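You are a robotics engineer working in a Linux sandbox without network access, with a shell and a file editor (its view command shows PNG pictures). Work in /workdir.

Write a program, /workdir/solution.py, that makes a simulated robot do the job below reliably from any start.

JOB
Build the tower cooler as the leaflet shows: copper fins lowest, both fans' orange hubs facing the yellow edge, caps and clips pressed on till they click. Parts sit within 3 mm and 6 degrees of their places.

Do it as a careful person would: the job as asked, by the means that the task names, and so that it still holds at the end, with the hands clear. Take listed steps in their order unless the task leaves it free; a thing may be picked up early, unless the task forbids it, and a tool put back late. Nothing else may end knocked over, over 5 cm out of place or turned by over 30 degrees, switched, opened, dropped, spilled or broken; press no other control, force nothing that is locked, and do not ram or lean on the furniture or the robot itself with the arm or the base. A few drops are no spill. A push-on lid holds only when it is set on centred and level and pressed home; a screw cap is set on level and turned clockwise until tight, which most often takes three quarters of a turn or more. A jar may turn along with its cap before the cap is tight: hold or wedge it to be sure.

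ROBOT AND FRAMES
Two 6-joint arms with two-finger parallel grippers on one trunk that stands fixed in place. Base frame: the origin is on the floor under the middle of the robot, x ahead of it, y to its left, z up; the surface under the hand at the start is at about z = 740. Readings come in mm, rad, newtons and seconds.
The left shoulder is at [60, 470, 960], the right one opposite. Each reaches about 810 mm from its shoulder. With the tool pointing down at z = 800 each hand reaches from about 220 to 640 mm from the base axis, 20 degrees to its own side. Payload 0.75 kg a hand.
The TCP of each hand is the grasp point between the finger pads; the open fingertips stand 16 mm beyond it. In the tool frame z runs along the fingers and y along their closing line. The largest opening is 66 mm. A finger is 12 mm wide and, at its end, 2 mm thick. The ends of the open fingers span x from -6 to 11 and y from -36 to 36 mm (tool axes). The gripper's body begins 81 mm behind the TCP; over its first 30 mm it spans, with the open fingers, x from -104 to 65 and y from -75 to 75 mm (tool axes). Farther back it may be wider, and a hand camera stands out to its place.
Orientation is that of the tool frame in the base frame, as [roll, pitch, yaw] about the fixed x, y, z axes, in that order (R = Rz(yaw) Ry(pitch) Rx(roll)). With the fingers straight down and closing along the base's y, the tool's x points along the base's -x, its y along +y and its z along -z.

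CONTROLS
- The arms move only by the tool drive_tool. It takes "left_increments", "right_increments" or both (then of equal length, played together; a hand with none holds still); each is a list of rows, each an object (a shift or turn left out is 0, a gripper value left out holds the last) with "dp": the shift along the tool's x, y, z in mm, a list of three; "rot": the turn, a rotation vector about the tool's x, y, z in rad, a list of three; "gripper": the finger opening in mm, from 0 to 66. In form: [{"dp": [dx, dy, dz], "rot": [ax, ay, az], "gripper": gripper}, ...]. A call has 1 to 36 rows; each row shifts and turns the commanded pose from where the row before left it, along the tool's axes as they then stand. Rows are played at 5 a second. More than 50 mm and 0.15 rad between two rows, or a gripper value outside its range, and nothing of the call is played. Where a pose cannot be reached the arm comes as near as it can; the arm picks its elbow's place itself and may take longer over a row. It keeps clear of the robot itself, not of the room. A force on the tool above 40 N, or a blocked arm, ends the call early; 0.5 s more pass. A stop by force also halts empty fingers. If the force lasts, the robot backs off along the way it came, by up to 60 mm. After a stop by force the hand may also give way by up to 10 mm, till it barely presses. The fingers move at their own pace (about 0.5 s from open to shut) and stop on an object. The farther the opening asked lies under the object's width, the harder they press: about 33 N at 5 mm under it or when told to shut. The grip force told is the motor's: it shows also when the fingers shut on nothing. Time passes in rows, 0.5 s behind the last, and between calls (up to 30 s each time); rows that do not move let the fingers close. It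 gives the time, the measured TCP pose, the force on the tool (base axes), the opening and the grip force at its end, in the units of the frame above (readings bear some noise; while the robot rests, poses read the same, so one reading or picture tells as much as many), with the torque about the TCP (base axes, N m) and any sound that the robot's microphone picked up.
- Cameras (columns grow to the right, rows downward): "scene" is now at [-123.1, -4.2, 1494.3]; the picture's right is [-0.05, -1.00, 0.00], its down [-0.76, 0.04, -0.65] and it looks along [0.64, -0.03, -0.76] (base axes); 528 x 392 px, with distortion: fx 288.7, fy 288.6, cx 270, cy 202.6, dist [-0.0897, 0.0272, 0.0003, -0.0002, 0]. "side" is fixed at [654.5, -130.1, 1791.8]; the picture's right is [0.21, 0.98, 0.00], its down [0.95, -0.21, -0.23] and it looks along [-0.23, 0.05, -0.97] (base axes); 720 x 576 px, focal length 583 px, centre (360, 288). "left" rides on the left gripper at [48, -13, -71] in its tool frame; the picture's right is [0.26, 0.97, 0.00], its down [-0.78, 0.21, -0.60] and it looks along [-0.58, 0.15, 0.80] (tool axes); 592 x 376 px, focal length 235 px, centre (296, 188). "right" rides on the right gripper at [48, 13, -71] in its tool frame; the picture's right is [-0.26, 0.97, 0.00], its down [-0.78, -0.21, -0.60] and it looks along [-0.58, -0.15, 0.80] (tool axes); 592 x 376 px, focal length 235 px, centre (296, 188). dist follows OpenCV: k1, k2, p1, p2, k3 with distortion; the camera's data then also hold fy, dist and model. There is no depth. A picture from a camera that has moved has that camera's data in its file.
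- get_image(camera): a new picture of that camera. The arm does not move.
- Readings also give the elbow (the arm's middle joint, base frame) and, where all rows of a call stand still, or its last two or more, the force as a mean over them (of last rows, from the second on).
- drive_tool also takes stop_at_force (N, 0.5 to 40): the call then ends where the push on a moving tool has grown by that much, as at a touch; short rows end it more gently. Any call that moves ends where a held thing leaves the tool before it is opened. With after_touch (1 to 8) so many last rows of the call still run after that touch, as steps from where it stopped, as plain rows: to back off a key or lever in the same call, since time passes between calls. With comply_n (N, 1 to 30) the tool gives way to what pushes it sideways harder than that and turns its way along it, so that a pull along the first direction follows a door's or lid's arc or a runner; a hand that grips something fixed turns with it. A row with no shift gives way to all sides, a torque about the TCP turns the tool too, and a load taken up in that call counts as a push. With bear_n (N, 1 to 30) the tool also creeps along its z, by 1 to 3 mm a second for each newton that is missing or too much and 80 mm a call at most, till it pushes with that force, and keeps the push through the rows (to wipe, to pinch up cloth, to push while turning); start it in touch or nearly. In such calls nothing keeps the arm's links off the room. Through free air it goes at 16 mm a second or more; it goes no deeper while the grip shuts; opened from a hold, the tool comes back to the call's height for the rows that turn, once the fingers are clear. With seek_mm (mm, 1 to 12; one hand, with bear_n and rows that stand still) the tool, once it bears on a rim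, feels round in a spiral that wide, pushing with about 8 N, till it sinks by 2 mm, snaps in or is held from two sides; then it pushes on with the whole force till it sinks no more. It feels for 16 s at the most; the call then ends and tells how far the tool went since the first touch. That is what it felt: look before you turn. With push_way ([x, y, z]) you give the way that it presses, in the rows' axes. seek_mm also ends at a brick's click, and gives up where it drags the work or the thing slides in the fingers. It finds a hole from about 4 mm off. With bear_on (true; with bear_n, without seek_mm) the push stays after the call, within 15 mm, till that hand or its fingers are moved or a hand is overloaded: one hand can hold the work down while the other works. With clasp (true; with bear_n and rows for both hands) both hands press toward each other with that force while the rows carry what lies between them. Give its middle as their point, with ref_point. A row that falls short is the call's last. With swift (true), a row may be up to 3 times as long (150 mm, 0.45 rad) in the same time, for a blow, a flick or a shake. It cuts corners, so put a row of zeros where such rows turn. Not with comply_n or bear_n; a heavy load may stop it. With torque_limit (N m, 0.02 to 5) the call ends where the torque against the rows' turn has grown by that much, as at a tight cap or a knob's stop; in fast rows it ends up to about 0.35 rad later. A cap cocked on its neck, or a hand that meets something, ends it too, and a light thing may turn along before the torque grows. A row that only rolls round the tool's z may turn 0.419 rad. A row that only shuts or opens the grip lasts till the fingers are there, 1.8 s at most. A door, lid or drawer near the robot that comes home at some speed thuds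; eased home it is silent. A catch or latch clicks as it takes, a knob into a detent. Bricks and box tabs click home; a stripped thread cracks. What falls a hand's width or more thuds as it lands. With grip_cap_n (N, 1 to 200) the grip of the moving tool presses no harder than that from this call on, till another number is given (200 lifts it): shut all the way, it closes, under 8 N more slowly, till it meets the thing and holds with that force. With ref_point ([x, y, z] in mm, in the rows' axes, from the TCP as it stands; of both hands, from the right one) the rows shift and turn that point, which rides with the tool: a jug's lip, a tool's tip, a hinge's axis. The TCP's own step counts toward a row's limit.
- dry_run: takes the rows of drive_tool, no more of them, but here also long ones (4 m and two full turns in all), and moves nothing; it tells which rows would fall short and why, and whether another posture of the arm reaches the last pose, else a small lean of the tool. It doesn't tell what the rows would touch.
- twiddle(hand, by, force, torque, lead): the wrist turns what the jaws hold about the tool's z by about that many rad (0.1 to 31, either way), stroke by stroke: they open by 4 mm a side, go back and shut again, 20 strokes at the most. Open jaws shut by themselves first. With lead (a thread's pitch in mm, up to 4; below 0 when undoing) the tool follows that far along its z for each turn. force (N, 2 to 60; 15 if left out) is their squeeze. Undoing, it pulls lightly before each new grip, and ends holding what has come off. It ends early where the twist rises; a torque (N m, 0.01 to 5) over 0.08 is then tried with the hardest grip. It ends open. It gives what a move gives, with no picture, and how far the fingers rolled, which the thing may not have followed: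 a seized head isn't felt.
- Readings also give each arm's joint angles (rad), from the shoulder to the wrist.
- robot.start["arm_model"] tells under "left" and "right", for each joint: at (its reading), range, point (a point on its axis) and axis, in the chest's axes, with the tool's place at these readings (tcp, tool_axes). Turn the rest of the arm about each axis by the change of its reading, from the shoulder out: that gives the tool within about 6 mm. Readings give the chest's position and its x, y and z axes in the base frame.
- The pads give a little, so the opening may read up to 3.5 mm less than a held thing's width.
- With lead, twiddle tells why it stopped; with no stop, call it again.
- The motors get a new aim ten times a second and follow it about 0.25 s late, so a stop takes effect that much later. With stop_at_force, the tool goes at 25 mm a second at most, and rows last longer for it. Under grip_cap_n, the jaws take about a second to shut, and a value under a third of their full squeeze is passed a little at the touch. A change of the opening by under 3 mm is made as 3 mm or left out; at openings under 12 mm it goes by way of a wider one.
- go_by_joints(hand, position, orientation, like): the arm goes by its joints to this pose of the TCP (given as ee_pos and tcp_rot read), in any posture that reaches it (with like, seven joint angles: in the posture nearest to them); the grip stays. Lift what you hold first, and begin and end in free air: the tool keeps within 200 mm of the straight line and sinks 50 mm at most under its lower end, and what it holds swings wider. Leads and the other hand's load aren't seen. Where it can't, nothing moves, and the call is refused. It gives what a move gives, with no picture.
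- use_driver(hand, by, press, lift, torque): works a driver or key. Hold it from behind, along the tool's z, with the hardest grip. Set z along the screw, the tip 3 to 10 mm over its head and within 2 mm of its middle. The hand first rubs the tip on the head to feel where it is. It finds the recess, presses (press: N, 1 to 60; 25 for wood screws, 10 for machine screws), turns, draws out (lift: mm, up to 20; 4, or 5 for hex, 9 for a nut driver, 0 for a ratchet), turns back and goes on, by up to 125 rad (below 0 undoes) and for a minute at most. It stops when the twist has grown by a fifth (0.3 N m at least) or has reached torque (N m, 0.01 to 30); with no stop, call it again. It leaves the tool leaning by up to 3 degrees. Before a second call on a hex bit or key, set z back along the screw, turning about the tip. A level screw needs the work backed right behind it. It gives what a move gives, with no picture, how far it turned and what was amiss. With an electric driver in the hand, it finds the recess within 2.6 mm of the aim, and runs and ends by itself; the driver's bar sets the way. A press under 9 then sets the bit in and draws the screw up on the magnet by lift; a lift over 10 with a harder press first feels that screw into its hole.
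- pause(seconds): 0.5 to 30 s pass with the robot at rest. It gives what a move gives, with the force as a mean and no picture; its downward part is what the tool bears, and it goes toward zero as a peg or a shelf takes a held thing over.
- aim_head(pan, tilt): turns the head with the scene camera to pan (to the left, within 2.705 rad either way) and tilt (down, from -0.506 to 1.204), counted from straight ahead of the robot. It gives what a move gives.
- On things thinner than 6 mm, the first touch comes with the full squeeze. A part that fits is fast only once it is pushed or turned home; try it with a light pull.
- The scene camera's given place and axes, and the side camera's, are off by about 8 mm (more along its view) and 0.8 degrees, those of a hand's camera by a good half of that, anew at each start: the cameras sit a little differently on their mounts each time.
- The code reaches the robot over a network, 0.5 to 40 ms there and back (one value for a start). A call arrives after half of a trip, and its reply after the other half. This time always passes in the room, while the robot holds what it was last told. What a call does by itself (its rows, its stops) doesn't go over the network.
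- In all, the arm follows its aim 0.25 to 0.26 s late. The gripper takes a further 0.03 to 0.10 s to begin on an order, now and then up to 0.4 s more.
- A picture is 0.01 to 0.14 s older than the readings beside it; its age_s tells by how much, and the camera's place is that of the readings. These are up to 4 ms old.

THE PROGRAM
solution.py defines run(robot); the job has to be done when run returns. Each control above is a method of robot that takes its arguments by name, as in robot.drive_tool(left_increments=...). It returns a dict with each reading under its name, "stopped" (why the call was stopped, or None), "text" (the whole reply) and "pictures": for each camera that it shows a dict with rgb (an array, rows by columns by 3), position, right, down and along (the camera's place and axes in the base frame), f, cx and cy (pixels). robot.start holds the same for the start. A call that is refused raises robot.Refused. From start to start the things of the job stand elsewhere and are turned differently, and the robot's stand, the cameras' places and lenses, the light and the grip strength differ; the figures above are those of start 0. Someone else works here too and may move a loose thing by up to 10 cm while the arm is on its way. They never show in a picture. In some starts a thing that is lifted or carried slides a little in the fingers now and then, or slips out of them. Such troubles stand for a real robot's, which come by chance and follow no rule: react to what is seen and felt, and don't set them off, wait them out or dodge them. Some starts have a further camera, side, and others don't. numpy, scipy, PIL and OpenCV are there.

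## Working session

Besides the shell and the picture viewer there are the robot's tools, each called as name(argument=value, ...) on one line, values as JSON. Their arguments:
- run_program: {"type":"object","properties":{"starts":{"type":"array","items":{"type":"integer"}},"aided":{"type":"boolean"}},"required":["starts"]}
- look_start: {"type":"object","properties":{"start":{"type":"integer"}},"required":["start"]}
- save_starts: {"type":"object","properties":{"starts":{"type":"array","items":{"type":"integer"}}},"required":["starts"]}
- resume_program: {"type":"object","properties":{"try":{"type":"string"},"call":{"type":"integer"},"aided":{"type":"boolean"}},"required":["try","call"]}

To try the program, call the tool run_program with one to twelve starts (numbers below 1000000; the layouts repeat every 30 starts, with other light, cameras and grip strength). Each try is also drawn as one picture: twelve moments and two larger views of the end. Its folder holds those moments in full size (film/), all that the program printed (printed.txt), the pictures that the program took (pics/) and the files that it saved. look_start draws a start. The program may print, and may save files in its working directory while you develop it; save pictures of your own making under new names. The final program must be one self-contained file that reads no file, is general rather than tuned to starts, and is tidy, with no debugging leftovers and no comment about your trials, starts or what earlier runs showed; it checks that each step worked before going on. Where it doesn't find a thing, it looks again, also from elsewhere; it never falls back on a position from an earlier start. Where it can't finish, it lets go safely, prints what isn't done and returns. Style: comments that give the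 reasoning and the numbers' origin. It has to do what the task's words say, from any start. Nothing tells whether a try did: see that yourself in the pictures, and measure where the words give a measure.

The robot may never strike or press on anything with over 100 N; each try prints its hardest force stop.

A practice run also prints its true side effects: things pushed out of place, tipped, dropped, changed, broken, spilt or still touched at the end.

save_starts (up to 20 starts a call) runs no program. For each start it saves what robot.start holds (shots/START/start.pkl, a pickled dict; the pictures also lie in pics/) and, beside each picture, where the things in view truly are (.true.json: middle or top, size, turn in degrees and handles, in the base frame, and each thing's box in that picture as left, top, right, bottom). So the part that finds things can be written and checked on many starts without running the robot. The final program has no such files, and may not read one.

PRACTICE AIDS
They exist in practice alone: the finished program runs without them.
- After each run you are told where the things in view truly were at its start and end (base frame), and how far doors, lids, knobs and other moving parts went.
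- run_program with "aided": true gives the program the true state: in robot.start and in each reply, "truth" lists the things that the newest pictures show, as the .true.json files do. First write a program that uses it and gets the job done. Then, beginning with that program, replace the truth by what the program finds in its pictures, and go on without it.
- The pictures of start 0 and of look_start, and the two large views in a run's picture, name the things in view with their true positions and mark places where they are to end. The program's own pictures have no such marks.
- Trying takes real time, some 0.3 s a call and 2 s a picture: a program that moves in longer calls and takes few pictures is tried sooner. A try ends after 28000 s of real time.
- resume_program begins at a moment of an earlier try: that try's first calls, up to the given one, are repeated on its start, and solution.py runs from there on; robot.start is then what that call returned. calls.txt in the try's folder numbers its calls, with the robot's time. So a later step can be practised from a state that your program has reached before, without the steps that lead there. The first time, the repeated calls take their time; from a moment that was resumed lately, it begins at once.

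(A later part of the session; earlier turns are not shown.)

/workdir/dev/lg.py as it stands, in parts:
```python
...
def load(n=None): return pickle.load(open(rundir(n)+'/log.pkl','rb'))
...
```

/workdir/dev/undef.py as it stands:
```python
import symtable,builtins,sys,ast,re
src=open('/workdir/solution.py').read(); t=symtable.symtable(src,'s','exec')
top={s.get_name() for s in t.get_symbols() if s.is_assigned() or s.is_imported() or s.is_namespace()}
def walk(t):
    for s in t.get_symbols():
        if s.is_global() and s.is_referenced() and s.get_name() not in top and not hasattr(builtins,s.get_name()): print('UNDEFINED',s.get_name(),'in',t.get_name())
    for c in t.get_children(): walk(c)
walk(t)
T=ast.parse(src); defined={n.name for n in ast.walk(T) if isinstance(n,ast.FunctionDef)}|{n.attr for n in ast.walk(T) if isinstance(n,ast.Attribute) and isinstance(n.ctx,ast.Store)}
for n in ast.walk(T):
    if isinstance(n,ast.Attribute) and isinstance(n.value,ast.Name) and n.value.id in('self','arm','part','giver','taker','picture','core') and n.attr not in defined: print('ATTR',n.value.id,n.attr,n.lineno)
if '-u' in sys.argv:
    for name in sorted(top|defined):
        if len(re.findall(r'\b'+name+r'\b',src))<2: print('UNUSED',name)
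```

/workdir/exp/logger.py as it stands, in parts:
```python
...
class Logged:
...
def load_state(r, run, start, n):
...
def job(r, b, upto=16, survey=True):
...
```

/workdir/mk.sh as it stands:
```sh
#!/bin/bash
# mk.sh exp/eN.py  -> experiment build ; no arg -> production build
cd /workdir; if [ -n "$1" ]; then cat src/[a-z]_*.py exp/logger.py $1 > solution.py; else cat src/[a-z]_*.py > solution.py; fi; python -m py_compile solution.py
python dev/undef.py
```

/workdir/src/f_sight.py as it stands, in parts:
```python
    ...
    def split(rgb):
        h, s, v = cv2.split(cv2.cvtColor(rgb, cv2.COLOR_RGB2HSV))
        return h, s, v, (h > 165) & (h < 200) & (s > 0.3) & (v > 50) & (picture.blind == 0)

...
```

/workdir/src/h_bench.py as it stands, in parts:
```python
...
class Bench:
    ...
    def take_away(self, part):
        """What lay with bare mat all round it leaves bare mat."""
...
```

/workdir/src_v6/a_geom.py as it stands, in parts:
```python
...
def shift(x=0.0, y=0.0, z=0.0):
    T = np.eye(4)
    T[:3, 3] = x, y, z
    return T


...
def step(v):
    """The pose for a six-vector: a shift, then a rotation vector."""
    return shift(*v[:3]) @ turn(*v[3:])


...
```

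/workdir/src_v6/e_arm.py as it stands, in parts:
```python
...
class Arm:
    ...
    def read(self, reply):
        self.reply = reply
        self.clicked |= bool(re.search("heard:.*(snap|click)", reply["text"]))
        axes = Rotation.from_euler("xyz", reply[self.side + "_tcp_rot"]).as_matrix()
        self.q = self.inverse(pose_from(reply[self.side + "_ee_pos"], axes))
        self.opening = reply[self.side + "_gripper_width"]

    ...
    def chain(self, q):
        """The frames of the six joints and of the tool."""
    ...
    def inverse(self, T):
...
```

```bash
cd /workdir && cat src/e_arm.py src/m_job.py src/z_run.py | cut -c1-170
```

```text
# ======================================================================================
# The arms.  Link sizes and joint ranges are those of robot.start["arm_model"].
# ======================================================================================
TABLE = 740.0
CRUISE = TABLE + 140    # hands and loads travel above this: the finished tower is 126 high
WIDEST = 66.0
UPPER_ARM, FOREARM, HAND, ELBOW_BEND = 305.85, 300.0, 199.75, 0.19596
REACH = 598.0           # of the wrist's centre, a little short of the stretched arm
# The robot keeps these points of a hand (x, y, z in the tool frame) at least so far ahead of its
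# trunk, unless they are above it; both from dry runs.
TRUNK_LIMITS, TRUNK_TOP = np.array([(0, 0, 15, 175), (0, 75, -90, 175), (0, -75, -90, 175), (0, 0, -HAND, 210)]), 1040.0
JOINT_AXES = (2, 1, 1, 2, 1, 2)
JOINT_RANGES = np.array([[-2.9, -1.7, 0.1, -2.9, 0.15, -2.9], [2.9, 1.22, 3.0, 2.9, 2.1, 2.9]])
# A joint stands still until its aim is this far ahead of it (measured by coming to the same
# pose from both sides).
PLAY = np.array([3.5, 11.5, 6.0, 2.5, 1.0, 4.5]) * 1e-3

STIFFNESS = np.array([87, 290, 190, 77, 200, 40]) * 1e3     # N mm per rad, from the joints' lag under a known pull


class Trouble(Exception):
    """Something did not go as planned; the step is begun again from what can be seen."""


class Failure(Exception):
    """The job cannot be finished."""


def pose_from(position, axes):
    T = shift(*position)
    T[:3, :3] = Rotation.from_matrix(axes).as_matrix()
    return T


def camera_pose(data):
    return pose_from(data["position"], np.c_[data["right"], data["down"], data["along"]])


def pointing_down(yaw, pitch=0.0):
    """The tool's axes when its camera looks toward `yaw` and its tips swing that way by `pitch`."""
    return turn(z=yaw) @ turn(y=np.pi - pitch)


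def sag(q):
    """How far the joints hang from their aims under the arm's own weight (measured)."""
    return np.array([0, 6 + 15 * np.sin(q[1] + ELBOW_BEND) + 6 * np.sin(q[1] + q[2]), 8.5, 0, -2, 0]) * 1e-3


class Arm:
    """Poses are true ones: `errors` (six joint zeros, a shift of the shoulder and a misfit of the
    hand, all learnt from pictures) stand between them and the joint readings q."""

    def __init__(self, robot, side):
        self.robot, self.side = robot, side
        self.shoulder = np.array([60.0, 470.0 if side == "left" else -470.0, 960.0])
        self.errors = np.zeros(15)
        self.load = None        # the part in the fingers
        self.grasp = None       # that part's pose in the tool frame
        self.held = None        # the pose that was planned
        self.taken = None       # and the one in which it was taken, or was last seen to have slipped to
        self.hold = None        # how it is held
        self.picture = None     # the first picture with it
        self.clicked = False    # whether a click was heard since this was last cleared
        self.read(robot.pause(seconds=0.5))
        self.aim, self.grip = self.q - sag(self.q), self.opening     # what the motors were last told
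        shots = []
        for opening in (WIDEST, 38, 12):
            self.set_grip(opening)
            shots.append((robot.get_image(camera=side)["pictures"][side], self.opening))
        self.told_mount = inv(self.chain(self.q)[-1]) @ camera_pose(shots[-1][0])
        self.mount = camera_mount(shots, self.told_mount)

    def read(self, reply):
        self.reply = reply
        self.clicked |= bool(re.search("heard:.*(snap|click)", reply["text"]))
        axes = Rotation.from_euler("xyz", reply[self.side + "_tcp_rot"]).as_matrix()
        self.q = self.inverse(pose_from(reply[self.side + "_ee_pos"], axes))
        self.opening = reply[self.side + "_gripper_width"]

    # ---- kinematics
    def chain(self, q):
        """The frames of the six joints and of the tool."""
        waist = shift(*self.shoulder) @ turn(z=q[0])
        shoulder = waist @ turn(y=q[1] + ELBOW_BEND)
        elbow = shoulder @ shift(z=UPPER_ARM) @ turn(y=q[2] - ELBOW_BEND)
        forearm = elbow @ turn(z=q[3])
        wrist = forearm @ shift(z=FOREARM) @ turn(y=q[4])
        hand = wrist @ turn(z=q[5])
        return waist, shoulder, elbow, forearm, wrist, hand, hand @ shift(z=HAND)

    def inverse(self, T):
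        w = T[:3, 3] - HAND * T[:3, 2] - self.shoulder
        d, waist, rise = norm(w), np.arctan2(w[1], w[0]), np.arctan2(np.hypot(w[0], w[1]), w[2])
        upper = rise - np.arccos(np.clip((UPPER_ARM ** 2 + d * d - FOREARM ** 2) / (2 * UPPER_ARM * d), -1, 1))
        fore = rise + np.arccos(np.clip((FOREARM ** 2 + d * d - UPPER_ARM ** 2) / (2 * FOREARM * d), -1, 1))
        M = (turn(z=waist) @ turn(y=fore))[:3, :3].T @ T[:3, :3]
        return np.array([waist, upper - ELBOW_BEND, fore - upper + ELBOW_BEND, np.arctan2(M[1, 2], M[0, 2]),
                         np.arccos(np.clip(M[2, 2], -1, 1)), np.arctan2(M[2, 1], -M[2, 0])])

    def pose_at(self, q):
        return shift(*self.errors[6:9]) @ self.chain(q + self.errors[:6])[-1] @ step(self.errors[9:])

    @property
    def pose(self):
        return self.pose_at(self.q)

    def joints_for(self, T):
        return self.inverse(shift(*-self.errors[6:9]) @ T @ inv(step(self.errors[9:]))) - self.errors[:6]

    def stretch(self, T):
        """How far the wrist's centre is from the shoulder at this pose."""
        return norm(T[:3, 3] - HAND * T[:3, 2] - self.shoulder - self.errors[6:9])

    def reaches(self, T, spare=0.0):
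        """`spare` is kept in hand for corrections: mm of reach, and a hundredth as many rad, or less at the shoulder's long lever."""
        x, _, z = carry(T, TRUNK_LIMITS[:, :3]).T
        if self.stretch(T) > REACH - spare or ((x < TRUNK_LIMITS[:, 3] + spare) & (z < TRUNK_TOP)).any():
            return False
        q, margin = self.joints_for(T), spare / np.array([100, 300, 100, 100, 100, 100])
        return bool((q > JOINT_RANGES[0] + margin).all() and (q < JOINT_RANGES[1] - margin).all())

    def drawn_in(self, T):
        """The pose moved level toward the shoulder as far as is needed to reach it."""
        w = T[:3, 3] - HAND * T[:3, 2] - self.shoulder - self.errors[6:9]
        excess = norm(w[:2]) - np.sqrt(max((REACH - 3) ** 2 - w[2] ** 2, 1.0))
        return shift(*-unit(w[:2]) * max(excess, 0.0)) @ T

    def strain(self, q, force):
        """How far the joints' aims must lead for the fingertips to exert this force."""
        frames = self.chain(q)
        tips = carry(frames[-1], TIP)
        return np.array([np.cross(tips - T[:3, 3], force) @ T[:3, k] for T, k in zip(frames, JOINT_AXES)]) / STIFFNESS

    # ---- motion
    def drive(self, aims, grip=None, delay=0, **options):
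        """Send joint aims as rows, and a new opening after `delay` of them.  A call that ends early
        or falls short leaves the aim unknown."""
        T, rows, firsts = self.chain(self.aim)[-1], [], []
        for q in aims:
            firsts.append(len(rows))
            goal, excess = self.chain(q)[-1], np.inf
            while excess > 1:
                d = offset(T, goal)
                excess = max(norm(d[:3]) / 48, norm(d[3:]) / 0.145, 1)
                d = np.r_[(d[:3] / excess).round(1), (d[3:] / excess).round(3)]     # so that rounding cannot add up
                rows.append({"dp": d[:3].tolist(), "rot": d[3:].tolist()})
                T = T @ step(d)
        if grip is not None:
            rows[firsts[delay]]["gripper"] = self.grip = float(grip)
        self.aim = self.inverse(T)
        for i in range(0, len(rows), 36):
            self.read(self.robot.drive_tool(**{self.side + "_increments": rows[i:i + 36]}, **options))
            if self.reply["stopped"] or "out of reach" in self.reply["text"]:
                self.aim = self.q - sag(self.q)
                raise Trouble("the %s arm %s" % (self.side, (self.reply["stopped"] or "fell short").split(";")[0]))
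        if self.load is not None and not self.holds_on():
            raise Trouble("the %s has left the fingers" % self.load.kind)

    def take(self, part, grip, grasp):
        self.load, self.hold, self.held, self.taken, self.grasp = part, grip.hold, grip.held, grasp, grasp

    def holds_on(self):
        return self.opening > 0.6 * self.hold.width - 1

    def follow(self, path, grip=None, free=True, delay=0, press=0.0):
        """Go through these joint readings, pressing down with so many newtons.  A joint that has to move
        or to press is aimed ahead by its play; any other at the middle of it, where friction holds it still."""
        lead, aims = np.zeros(6), []
        for before, q in zip([self.q] + path, path):
            lead, strain = np.clip(lead + (q - before) / 1e-3, -1, 1), self.strain(q, -press * UP)
            aims.append(q - sag(q) + strain + np.clip(np.rint(lead * 0.7) + strain / 0.01, -1, 1) * PLAY)
        self.drive(aims + [aims[-1]] * (len(aims) > 2), grip, delay)
        if free:
            # What is left over in free air shows that the robot's aim isn't quite where we take it to be.
            # Low down, a large miss may as well come from touching something.
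            miss, most = self.q - path[-1], 0.3 if self.lowest(self.pose) > CRUISE - 50 else 0.03
            self.aim = self.aim + np.clip(miss, -most, most) * np.where(np.abs(miss) > 0.03, 0.9, 0.7 * (np.abs(lead) > 0.7))

    def paced(self, corners, pace):
        """Rows along a chain of joint readings, at most `pace` mm and pace / 320 rad each."""
        corners = np.array(corners)
        poses = [self.chain(q)[-1] for q in corners]
        steps = [max(norm(d[:3]), 320 * norm(d[3:]), 1e-6) for d in map(offset, poses, poses[1:])]
        way = np.r_[0, np.cumsum(steps)]
        n = int(np.ceil(way[-1] / pace))
        speed = np.minimum(1, np.minimum(np.arange(n + 2) + 1, n + 2 - np.arange(n + 2)) / 3) if n > 1 else np.ones(1)
        speed = np.insert(speed, len(speed) // 2, np.ones(max(0, int(np.ceil(way[-1] / pace - speed.sum())))))
        marks = np.cumsum(speed) / speed.sum() * way[-1]
        return list(np.array([np.interp(marks, way, column) for column in corners.T]).T)

    def straight(self, A, B):
        """Joint readings along the straight way from A to B."""
        d = offset(A, B)
        n = int(max(norm(d[:3]) / 8, norm(d[3:]) / 0.05)) + 1
        return [self.joints_for(self.drawn_in(A @ step(d * k / n))) if k < n else self.joints_for(B) for k in range(1, n + 1)]

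    def move(self, *poses, pace=25.0, grip=None, free=True, press=0.0):
        """Go in straight lines through these poses."""
        if not self.reaches(poses[-1], -5):
            raise Trouble("the %s arm cannot reach a pose" % self.side)
        corners = [self.q]
        for A, B in zip((self.pose,) + poses, poses):
            corners += self.straight(A, B)
        if np.abs(np.diff(corners, axis=0)).max() > 0.5:
            raise Trouble("the %s wrist would have to flip" % self.side)
        self.follow(self.paced(corners, pace), grip, free and not press, press=press)

    def set_grip(self, opening, **options):
        self.drive([self.aim] * 4, opening, **options)

    def relax(self):
        """Stop pressing on whatever is touched."""
        self.drive([self.q - sag(self.q)] * 2)

    def lowest(self, T):
        """The height of the lowest point of the hand or its load."""
        points = hand_points(self.opening)
        if self.load is not None:
            points = np.vstack([points] + [carry(self.grasp, corners) for _, _, corners in SHAPES[self.load.kind].solids])
        return carry(T, points)[:, 2].min()

    def raised(self, T, floor=CRUISE):
        return self.drawn_in(shift(z=max(0.0, floor - self.lowest(T))) @ T)

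    def travel(self, T, grip=None, floor=CRUISE):
        """Rise, swing over by the joints (which keeps the wrist inside its range), and come down."""
        if not self.reaches(T, -5):
            raise Trouble("the %s arm cannot reach a pose" % self.side)
        here = self.pose
        start, end = self.raised(here, floor), self.raised(T, floor)
        q0, q1 = self.joints_for(start), self.joints_for(end)
        over = [self.joints_for(self.raised(self.pose_at(q0 + (q1 - q0) * t), floor)) for t in np.linspace(0, 1, 13)[1:]]
        corners = [self.q] + self.straight(here, start) + over + self.straight(end, T)
        path = self.paced(corners, 40.0 if self.load is None else 30.0)
        # The fingers move only when they are clear of everything.
        self.follow(path, grip, delay=next((k for k, q in enumerate(path) if self.lowest(self.pose_at(q)) > floor - 15), 0))

    def park(self):
        """Fold up beside the work, where the other arm never comes."""
        rest = shift(270, self.shoulder[1] * 1.1, 960) @ pointing_down(0.0)
        if norm(self.pose[:3, 3] - rest[:3, 3]) > 60:
            self.travel(rest)

    # ---- looking
    def look(self):
        data = self.robot.get_image(camera=self.side)["pictures"][self.side]
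        self.q = self.inverse(camera_pose(data) @ inv(self.told_mount))
        picture = Picture(data, self.pose @ self.mount)
        picture.blind = picture.outline(finger_shape(self.opening), self.pose, 3)
        picture.arm, picture.q = self, self.q
        return picture

    def viewpoint(self, target, distance, yaw=None, pitch=0.0, floor=CRUISE):
        """A pose that shows `target` in the clear band above the fingers, as nearly as wished."""
        outward = np.arctan2(*(np.asarray(target[:2]) - self.shoulder[:2])[::-1])
        ray = self.mount[:3, :3] @ unit([0.0, -0.46, 1.0])
        for more in np.arange(0, 60, 5) * DEG:
            for share in (1.0, 0.6, 0.3, 0.0):
                T = pointing_down(outward + share * wrap((outward if yaw is None else yaw) - outward), pitch + more)
                sight = T[:3, :3] @ ray
                T[:3, 3] = target - distance * sight - T[:3, :3] @ self.mount[:3, 3]
                T[:3, 3] += sight * max(0.0, floor - self.lowest(T)) / sight[2]
                if self.reaches(T, 3):
                    return T
        return None


# ======================================================================================
# The job.  These are the leaflet's steps, each with its seat on the core.
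# ======================================================================================
STEPS = ([("cradle", shift(z=BLOCK_TOP))]
         + [(kind, shift(z=BLOCK_TOP + CRADLE_DECK + LAYER * k)) for k, kind in enumerate(["copper"] * 2 + ["aluminium"] * 4 + ["cover"])]
         + [("cap", shift(x, y, SOCKET_SEAT)) for x, y in PIPES]
         + [("fan", shift(0, y, BLOCK_TOP + POCKET_FLOOR)) for y in (-POCKET_Y, POCKET_Y)]
         + [("clip", shift(x, y, SOCKET_SEAT)) for x, y in POSTS])


class Builder(Fitter):
    def fit_part(self, kind, seat):
        """Fetch a part, put it on, and check it.  Only then does it count as part of the tower."""
        turns = {"fan": (0,), "cap": range(0, 360, 15)}.get(kind, (0, 180))     # those that make no difference
        arm, goal = self.fetch(kind, [(0, self.core.pose @ seat @ turn(z=a * DEG)) for a in turns], ROD_TOP - seat[2, 3] + 22)
        part, seat, felt = arm.load, inv(self.core.pose) @ goal, True
        try:
            {"cap": self.snap_on, "clip": self.snap_on, "fan": self.slot}.get(kind, self.thread)(arm, seat)
        except Trouble:
            if arm.holds_on() or norm((arm.pose @ arm.grasp - self.core.pose @ seat)[:2, 3]) > 40:
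                raise
            felt = False        # it slipped out over the tower, and may have fallen into place
        part.pose = self.core.pose @ seat
        self.lost.append(part)
        self.let_go(arm, 8)
        on = (kind in ("cap", "clip") and arm.clicked) or self.is_on(arm, part, seat, felt)
        self.lost.remove(part)
        if on and kind in ("cap", "clip") and not self.snaps_home(arm, kind, seat):
            self.loose.append(part)     # it is taken off and looked at afresh
            self.set_aside(part, NOWHERE)
            self.lose(part)
            raise Trouble("the %s does not click" % kind)
        if on:
            self.add_to_tower(kind, seat)

    def withdraw(self):
        """After trouble: note what has slipped away, and draw empty hands back."""
        for arm in self.arms:
            part, arm.load = arm.load, None
            if part is not None:
                arm.set_grip(0)
                if arm.holds_on():
                    arm.load = part
                    continue
                part.pose = arm.pose @ arm.grasp
                self.lost.append(part)
            elif arm.grip == 0 and arm.opening > 1:
                arm.set_grip(min(WIDEST, arm.opening + 10))
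            if norm((arm.pose - self.other(arm).pose)[:3, 3]) < 150:
                arm.move(arm.drawn_in(arm.pose @ shift(z=-60)), pace=15)
            elif arm.lowest(arm.pose) < CRUISE - 10:
                arm.move(arm.raised(arm.pose), pace=15)

    def unload(self):
        """Set down what is still in hand, as nearly upright as the grip allows, and if possible not
        where a lost part may have got to."""
        unsure = sum((footprint(part.kind, part.pose, 100) for part in self.lost), NOWHERE)
        for arm in self.arms:
            for reserved in (unsure, NOWHERE):
                for tilt in (0, 10, 90, 100, 180):
                    if arm.load is not None:
                        spots = self.handy_spots(arm.load, on_mat(arm.load.kind, tilt), reserved, arm)
                        _, goal = self.best_goal(arm, arm.grasp, arm.hold.width, spots, 25)
                        if goal is not None:
                            self.put(arm, goal)
            if arm.load is not None:
                raise Failure("there is no room to set the %s down" % arm.load.kind)

    def recover(self):
        """Get back to a state in which the hands are empty, and all parts' places are known and fit for a grip."""
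        self.withdraw()
        self.unload()
        for _ in range(15):
            for part in sorted(self.lost, key=lambda part: part is not self.core):
                if not self.find_again(part):
                    raise Failure("a %s cannot be found" % part.kind)
                self.lost.remove(part)
                self.sited &= part is not self.core
            awkward = [part for part in self.loose if part.awkward]
            if not awkward:
                return
            self.set_right(awkward[0])
        raise Failure("a %s has fallen and cannot be set right" % awkward[0].kind)

    def build(self):
        self.survey()
        for number, (kind, seat) in enumerate(STEPS):
            self.do_step(number, kind, seat)

    def do_step(self, number, kind, seat):
        for attempt in range(20):
            try:
                if attempt or self.lost:
                    self.recover()
                if not self.sited:
                    self.site_core()
                if len(self.built) == number:
                    self.fit_part(kind, seat)
                if len(self.built) > number:
                    return
            except Trouble as trouble:
                print("Once more, as %s." % trouble)
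        raise Failure("the %s could not be put on" % kind)

    def stand_back(self):
        self.withdraw()
        self.unload()
        for arm in self.arms:
            arm.park()


def run(robot):
    builder = Builder(robot)
    for action in (builder.build, builder.stand_back):
        try:
            action()
        except (Failure, Trouble, robot.Refused) as failure:
            print("Stopped, as %s." % failure)
    left = [kind for kind, _ in STEPS[len(builder.built):]]
    print("Not put on: %s." % ", ".join(left) if left else "The cooler is built.")
```

```bash
cd /workdir && cat >> exp/logger.py <<'EOF'
def resync(b, run, start, n0, n1):
    """bring the arms' aims from the state at call n0 to call n1, by replaying the rows"""
    import glob
    L = pickle.load(open(glob.glob('/workdir/runs/%03d_start%d/log.pkl' % (run, start))[0], 'rb'))
    for arm in b.arms:
        T = arm.chain(arm.aim)[-1]
        for e in L:
            if n0 < e['n'] <= n1 and e['name'] == 'drive_tool':
                for row in e['kw'].get(arm.side + '_increments', ()):
                    T = T @ step(np.r_[row['dp'], row['rot']]); arm.grip = row.get('gripper', arm.grip)
                last = e['out']
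        arm.aim = arm.inverse(T); arm.read(last)
EOF
cat > exp/e80.py <<'EOF'
def run(robot):
    r=Logged(robot); import glob
    n0=max(n for n in [int(f.split('_')[-1][:-4]) for f in glob.glob('/workdir/runs/042_start16/state_*.pkl')] if n<=700)
    b=load_state(r,42,16,n0); resync(b,42,16,n0,702); r.n=702
    part=[p for p in b.loose if p.kind=='fan'][0]; b.take_away(part); part.pose=shift(480,78,884); b.lost.append(part)
    job(r,b,14,survey=False)
EOF
./mk.sh exp/e80.py; sed -n 698,703p runs/042_start16/calls.txt | cut -c1-150
```

```text
698 940.6 s drive_tool
699 942.5 s drive_tool
700 942.5 s get_image
701 944.7 s drive_tool
702 946.2 s drive_tool
703 947.7 s drive_tool
```

resume_program(try="runs/042_start16", call=702, aided=true)

```text
start 16: the program ran to its end; ended at 1073 s after 60 calls; force stops 0; side effects: none; picture: runs/043_start16/film.png
truly, at the start (base frame, mm): cooler core middle [365.0, -26.0, 796.0], turned 139.0 degrees; fan cradle middle [328.0, -188.0, 751.0], turned 11.0 degrees; copper fin pack middle [464.0, 168.0, 759.0], turned -81.0 degrees; copper fin pack middle [520.0, 287.0, 759.0], turned -81.0 degrees; aluminium fin pack middle [372.0, 263.0, 759.0], turned -81.0 degrees; aluminium fin pack middle [538.0, 180.0, 759.0], turned -81.0 degrees; aluminium fin pack middle [390.0, 156.0, 759.0], turned -81.0 degrees; aluminium fin pack middle [446.0, 275.0, 759.0], turned -81.0 degrees; top cover middle [454.0, -160.0, 744.0], turned -178.0 degrees; cooler fan middle [552.0, -277.0, 780.0], turned -43.0 degrees; cooler fan middle [537.0, 56.0, 780.0], turned -23.0 degrees; pipe cap middle [608.0, -162.0, 746.0], turned -162.0 degrees; pipe cap middle [535.0, -387.0, 746.0], turned 173.0 degrees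; pipe cap middle [559.0, -192.0, 746.0], turned -54.0 degrees; pipe cap middle [319.0, -342.0, 754.0], turned 65.0 degrees; fan clip middle [395.0, -340.0, 754.0], turned -79.0 degrees
truly, at the end (base frame, mm): cooler core middle [314.0, -5.0, 796.0], turned 133.0 degrees; fan cradle middle [314.0, -5.0, 779.0], turned 133.0 degrees; copper fin pack middle [314.0, -5.0, 788.0], turned -47.0 degrees; copper fin pack middle [314.0, -5.0, 797.0], turned -47.0 degrees; aluminium fin pack middle [314.0, -5.0, 814.0], turned -47.0 degrees; aluminium fin pack middle [314.0, -6.0, 830.0], turned -47.0 degrees; aluminium fin pack middle [314.0, -5.0, 805.0], turned -47.0 degrees; aluminium fin pack middle [314.0, -6.0, 822.0], turned -47.0 degrees; top cover middle [314.0, -6.0, 839.0], turned -47.0 degrees; cooler fan middle [339.0, 18.0, 817.0], turned 133.0 degrees; cooler fan middle [382.0, 45.0, 778.0], turned -136.0 degrees; pipe cap middle [294.0, -1.0, 850.0], turned -129.0 degrees; pipe cap middle [335.0, -10.0, 850.0], turned -142.0 degrees; pipe cap middle [317.0, -26.0, 850.0], turned -18.0 degrees; pipe cap middle [312.0, 15.0, 850.0], turned 95.0 degrees; fan clip middle [395.0, -340.0, 754.0], turned -79.0 degrees
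738 Once more, as the fingers missed the fan.
743 Once more, as the fan is not where it was.
755 FAIL the fan has fallen where it cannot be taken
762 built 13 cpu 26
```

```bash
cd /workdir && cut -c1-200 runs/043_start16/debug.txt | head -40; sed -n '/def clear/,$p' src/j_skills.py | cut -c1-170
```

```text
 702   STEP 13 fan
 710    examine fan [536.91 171.36 780.98] 32 [[(0.74, True)], [], []] 0.0
 716    examine fan [432.15 157.15 757.51] 83 [[(0.67, True)], [], []] 0.0
 724    examine fan [378.31  49.78 779.18] 35 [[(0.85, False)], [(0.85, True)], [(0.83, True)]] 0.42
 728    examine fan [378.03  49.86 780.07] 35 [[(0.85, False)], [(0.85, True)], [(0.83, True)], [(0.73, True)], [(0.81, True)]] 0.76
 731    measure fan 0.83 270 [ 2.16 -0.42 -2.43  0.07  0.04 -0.14] [1.   0.36]
 733    measure fan 0.86 283 [ 0.63  0.46 -0.07  0.03 -0.35  0.07] [0.95 0.4 ]
 737    pick fan right pitch 22 skew 34 miss [-1.51 -0.1   0.15] width 32.5 25 23.2
 738 Once more, as the fingers missed the fan.
 741    measure fan 0.91 34 [ 0.6  -3.72  3.91  0.26  3.93  4.78] [1.   0.28]
 743    measure fan 0.0 0 [-0.    0.54  0.77 -0.33 -0.21  0.15] [0.91 0.28]
 743 Once more, as the fan is not where it was.
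 751    examine fan [499.22 139.98 760.07] 2 [[(0.75, True), (0.67, False)], [(0.73, False)], []] 0.0
 755    examine fan [384.52  48.47 777.55] 42 [[(0.78, False), (0.8, True)], [(0.83, True)], [(0.86, True)]] 0.78
 755 FAIL the fan has fallen where it cannot be taken
 762 built 13 cpu 26
    def clear(self, way, reserved=NOWHERE, depth=0):
        """Set aside one of the things that hinder this way; whether there was any."""
        hindrances = self.lying_on(way.part) + way.blockers
        if hindrances:
            self.set_aside(hindrances[0], reserved | footprint(way.part.kind, way.part.pose, 30), depth + 1)
        return bool(hindrances)

    def move_part(self, part, find_goals, pitches=ANY_PITCH, reserved=NOWHERE, depth=0):
        """Take a part to the best of the places that find_goals() lists; whether there was a way."""
        for _ in range(5 if depth < 4 else 0):
            way = self.plan(part, find_goals(), 25, pitches)
            if way is None:
                break
            if not self.clear(way, reserved, depth):
                self.pick(way.arm, part, way.grip)
                self.put(way.arm, way.goal)
                return True
        return False

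    def set_aside(self, part, reserved, depth=0):
        """Move a part to a free place outside the reserved cells.  If it is hemmed in, it is pushed clear;
        whatever the fingers may brush on the way has to be found again."""
        rest = on_mat(part.kind, tilt_of(part.pose))
        if any(self.move_part(part, lambda: self.handy_spots(part, rest, reserved, arm), ANY_PITCH, reserved, depth) for arm in self.arms[::-1]):
            return
        way = self.push_clear(part) or self.best_shove(part)
        if way is not None:
            self.push_along(way)
            for moved in {part, *way.blockers}:
                self.lose(moved)
        raise Trouble("the %s cannot be lifted out of the way" % part.kind)

    def relay(self, part, finals):
        """Set a part down where one of these (cost, arm, grip) can take it."""
        finals = sorted((final for final in finals if final[0] < np.inf), key=lambda final: final[0])
        for count in (10, 60):
            few = [final for arm in self.arms for final in [f for f in finals if f[1] is arm][:count]]
            if few and self.move_part(part, lambda: self.relay_spots(part, few)):
                return
        if not self.nudge(part):
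            self.set_right(part)

    def push_along(self, way):
        """Push a part with the shut fingertips."""
        arm, (start, end) = way.arm, way.grip
        print("   push along", way.part.kind, offset(way.part.pose, way.goal) * (1, 1, 1, 57, 57, 57))
        self.other(arm).park()
        arm.travel(shift(z=25) @ start, grip=0)
        for height in (12, 5, 1):
            arm.move(shift(z=height) @ start, pace=10)
        arm.move(shift(z=1) @ end, pace=6, free=False)
        arm.move(arm.drawn_in(shift(z=25) @ end), pace=10)
        self.take_away(way.part)
        way.part.pose = way.goal
        self.loose.append(way.part)

    def nudge(self, part):
        """Push a part at the edge of reach so that it comes nearer or turns to where it can be gripped;
        whether there was a way."""
        way = self.push_into_reach(part)
        if way is not None and not self.clear(way):
            self.push_along(way)
            if not self.measure(self.view(way.arm, middle(part), 230) or self.look(way.arm), part, 25, range(-30, 31, 6)):
                raise self.lose(part)
        return way is not None

    def roll_up(self, way):
        """A fan that lies flat, or a cradle that lies upside down, is too wide for the fingers.  So one of them
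        bears on its top, which lets the other press on its side, and they roll it over its far edge.  Neither
        slides if the two forces are about equal."""
        arm, part, (edge, hands) = way.arm, way.part, way.grip
        print("   roll up", arm.side, edge[:3, 3], heading(edge) / DEG, hands[0][:3, 2], round(way.cost))
        edge = inv(part.pose) @ edge
        self.other(arm).park()
        arm.travel(arm.drawn_in(shift(z=50) @ part.pose @ edge @ hands[0]), grip=WIDEST)
        self.measure(self.look(arm), part, 10, (-4, 0, 4))
        edge = part.pose @ edge
        part.failed.append(edge @ hands[0])
        for aside, height in ((3, 20), (3, 6), (-2, 2), (0, -3)):
            arm.move(edge @ shift(0, aside, height) @ hands[0], pace=10 if height > 5 else 4, free=height > 5)
        try:
            arm.move(arm.pose, press=13)
            arm.set_grip(58, grip_cap_n=13)
            print("   rolled", arm.opening, arm.reply[arm.side + "_force"], arm.reply[arm.side + "_grasp_force"])
            for stage in (hands[1:2], hands[2:len(ROLL)]):
                arm.move(*(edge @ T for T in stage), press=13)
                print("   rolled", arm.opening, arm.reply[arm.side + "_force"], arm.reply[arm.side + "_grasp_force"], (arm.pose - edge @ stage[-1])[:3, 3])
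                if arm.opening < 59:
                    raise Trouble("the fingers slid off the %s" % part.kind)
            arm.move(*(edge @ T for T in hands[len(ROLL):]), pace=6, press=7)
            print("   tipped", (arm.pose - edge @ hands[-1])[:3, 3])
        finally:
            self.lose(part)
            arm.relax()
            arm.set_grip(WIDEST, grip_cap_n=200)
        arm.move(shift(z=8) @ arm.pose, arm.drawn_in(shift(z=8) @ arm.pose @ shift(z=-50)), pace=10)

    def set_right(self, part):
        """One step toward making a part that fell awkwardly lie so that it can be gripped."""
        flat = part.kind in ("fan", "cradle") and np.ptp(corners_of(part.kind, part.pose)[:, 2]) < 40 and middle(part)[2] < TABLE + 35
        roll = flat and self.best_roll(part, part.pose, self.room([part]))
        way = roll or (flat and self.push_to_roll(part)) or self.best_shove(part)
        if way is None:
            raise Failure("the %s has fallen where it cannot be taken" % part.kind)
        if self.clear(way):
            return
        if roll:
            return self.roll_up(way)
        part.failed.append(way.grip[0])
        self.push_along(way)
        self.lose(part)

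    def turn_cap(self, cap):
        """Give a cap a quarter turn toward upright: take it with the hand leaning one way, and set it
        down with the hand leaning the other way.  It rocks the last 10 degrees by itself."""
        rest = shift(z=1) @ on_mat("cap", tilt_of(cap.pose) - 80)
        if not self.move_part(cap, lambda: self.handy_spots(cap, rest), STEEP):
            self.relay(cap, [(cost, self.arms[1], grip) for cost, grip in grips(cap, STEEP[:1], False)])

    def fetch(self, kind, goals, rise):
        """Take a part of this kind in a grip with which it can go to one of the goals: (arm, goal)."""
        for _ in range(10):
            parts = sorted((part for part in self.loose if part.kind == kind), key=lambda part: norm(part.pose[:3, 3] - self.core.pose[:3, 3]))
            upright = [part for part in parts if tilt_of(part.pose) == 0]
            ways = [way for way in (self.plan(part, goals, rise, GENTLE, True) for part in upright) if way]
            if ways:
                way = min(ways, key=lambda way: way.cost + 80 * len(self.lying_on(way.part)))
                if not self.clear(way):
                    self.pick(way.arm, way.part, way.grip)
                    return way.arm, way.goal
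            elif upright:
                self.relay(upright[0], [(cost + self.best_goal(arm, grip.held, grip.hold.width, goals, rise)[0], arm, grip)
                                        for cost, grip in grips(upright[0], GENTLE, True) if not grip.skew for arm in self.arms])
            elif kind == "cap":
                self.turn_cap(parts[0])
            else:
                taken = self.fetch_lying_clip(parts, goals, rise)
                if taken:
                    return taken
        raise Trouble("no way to take the %s" % kind)

    # ---- turning a clip upright between the two hands
    def fetch_lying_clip(self, clips, goals, rise):
        """Returns (arm, goal), or None after a step that only prepares the way."""
        def last_leg(taker):
            options = [(abs(pitch) + self.best_goal(taker, grip.held, OVER_BAR.width, goals, rise)[0], grip)
                       for pitch in GENTLE for grip in (Grip(OVER_BAR, flip, pitch * DEG) for flip in (0, np.pi))]
            return sorted((option for option in options if option[0] < np.inf), key=lambda option: option[0])[:3]

        onward = {giver: last_leg(self.other(giver)) for giver in self.arms}
        givers = [giver for giver in self.arms if onward[giver]]
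        ways = [Way(cost + onward[giver][0][0] + 80 * len(self.lying_on(clip)), clip, giver, grip, None, blockers)
                for giver in givers for clip in clips for cost, grip, blockers in self.picks(giver, clip, GENTLE, True)]
        for way in sorted(ways, key=lambda way: way.cost)[:8]:
            _, pose, grip = self.meeting(way.arm, way.grip.held, onward[way.arm])
            if pose is not None:
                if self.clear(way):
                    return None
                self.pick(way.arm, way.part, way.grip)
                self.hand_over(way.arm, pose, grip)
                taker = self.other(way.arm)
                return taker, self.best_goal(taker, grip.held, OVER_BAR.width, goals, rise)[1]
        return self.relay(clips[0], [(cost + onward[giver][0][0], giver, grip) for giver in givers
                                     for cost, grip in grips(clips[0], GENTLE, True) if not grip.skew and grip.hold.cost < 6])

    def meeting(self, giver, held, options):
        """Where the other hand can take the clip over with one of these (cost, grip): (cost, the clip's pose, grip)."""
        taker, best = self.other(giver), (np.inf, None, None)
        giving = carry(inv(held), hand_points(22))
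        for cost, grip in options:
            if cKDTree(giving).query(carry(grip.tool, hand_points(grip.opening)))[0].min() < 9:
                continue
            # The giver's fingers should not stand between the taker's camera and the socket.
            cost += 10 * (carry(grip.held @ inv(held), TIP)[0] > 0)
            for yaw, roll, _ in lattice(np.arange(0, 360, 20), (35, 45, 55), 0):
                axes = turn(z=yaw * DEG) @ turn(y=roll * DEG)
                # Each hand keeps to its own side.
                if (axes @ (inv(held) - grip.tool))[1, 2] * np.sign(giver.shoulder[1]) < -1.1:
                    for place in lattice((330, 380, 430), (-80, 0, 80), TABLE + 210):
                        pose = shift(*place) @ axes
                        T, U = pose @ inv(held), pose @ grip.tool
                        if giver.reaches(T, 25) and taker.reaches(U, 25):
                            total = cost + posture_cost(giver, T) + posture_cost(taker, U) + abs(roll - 45) / 5 + abs(place[1]) / 40
                            best = min(best, (total, pose, grip), key=lambda item: item[0])
        return best

    def hand_over(self, giver, pose, grip):
        """One hand holds the clip out, turned by half a right angle, and the other takes it from
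        the side that is to be its top."""
        taker, clip = self.other(giver), giver.load
        print("   meeting", giver.side, pose[:3, 3], heading(pose) / DEG, lean(pose) / DEG)
        giver.travel(pose @ inv(giver.grasp))
        self.regard_load(giver)
        pose = giver.pose @ giver.grasp
        # From afar the taker sees both ends of the bar.  The giver's fingers keep it square about its x.
        taker.travel(pose @ grip.tool @ shift(22, 0, -85), grip=grip.opening)
        for spread, slides in (((4, 4, 3, 0.008, 0.025, 0.06), (0, -6, 6)), ((1.5, 0.4, 0.5, 0.003, 0.01, 0.02), (0,))):
            picture = taker.look()
            fit = max((picture.fit(SHAPES["clip"], pose @ shift(y=slide), spread, (10, 6, 4, 2.5, 1.5), [(finger_shape(giver.opening), giver.pose)], pose)
                       for slide in slides), key=lambda fit: fit.share)
            print("   sees", round(fit.share, 2), round(fit.seen), offset(pose, fit.pose) * (1, 1, 1, 57, 57, 57))
            if fit.share > 0.45:
                pose = fit.pose
            taker.move(pose @ grip.tool @ shift(z=-20), pace=15)
        T = pose @ grip.tool
        for back in (12, 7, 3, 0):
            taker.move(T @ shift(z=-back), pace=8)
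        miss = offset(T, taker.pose)
        taker.set_grip(0)
        print("   took", miss * (1, 1, 1, 57, 57, 57), taker.opening)
        if not -4 < taker.opening - grip.hold.width < 2:
            taker.set_grip(grip.opening)
            raise Trouble("the handover missed")
        taker.take(clip, grip, shift(-miss[0], 0, -miss[2]) @ grip.held)
        self.let_go(giver, 12)
        giver.move(giver.pose @ shift(z=-60), pace=15)
        giver.park()
        self.regard_load(taker)
```

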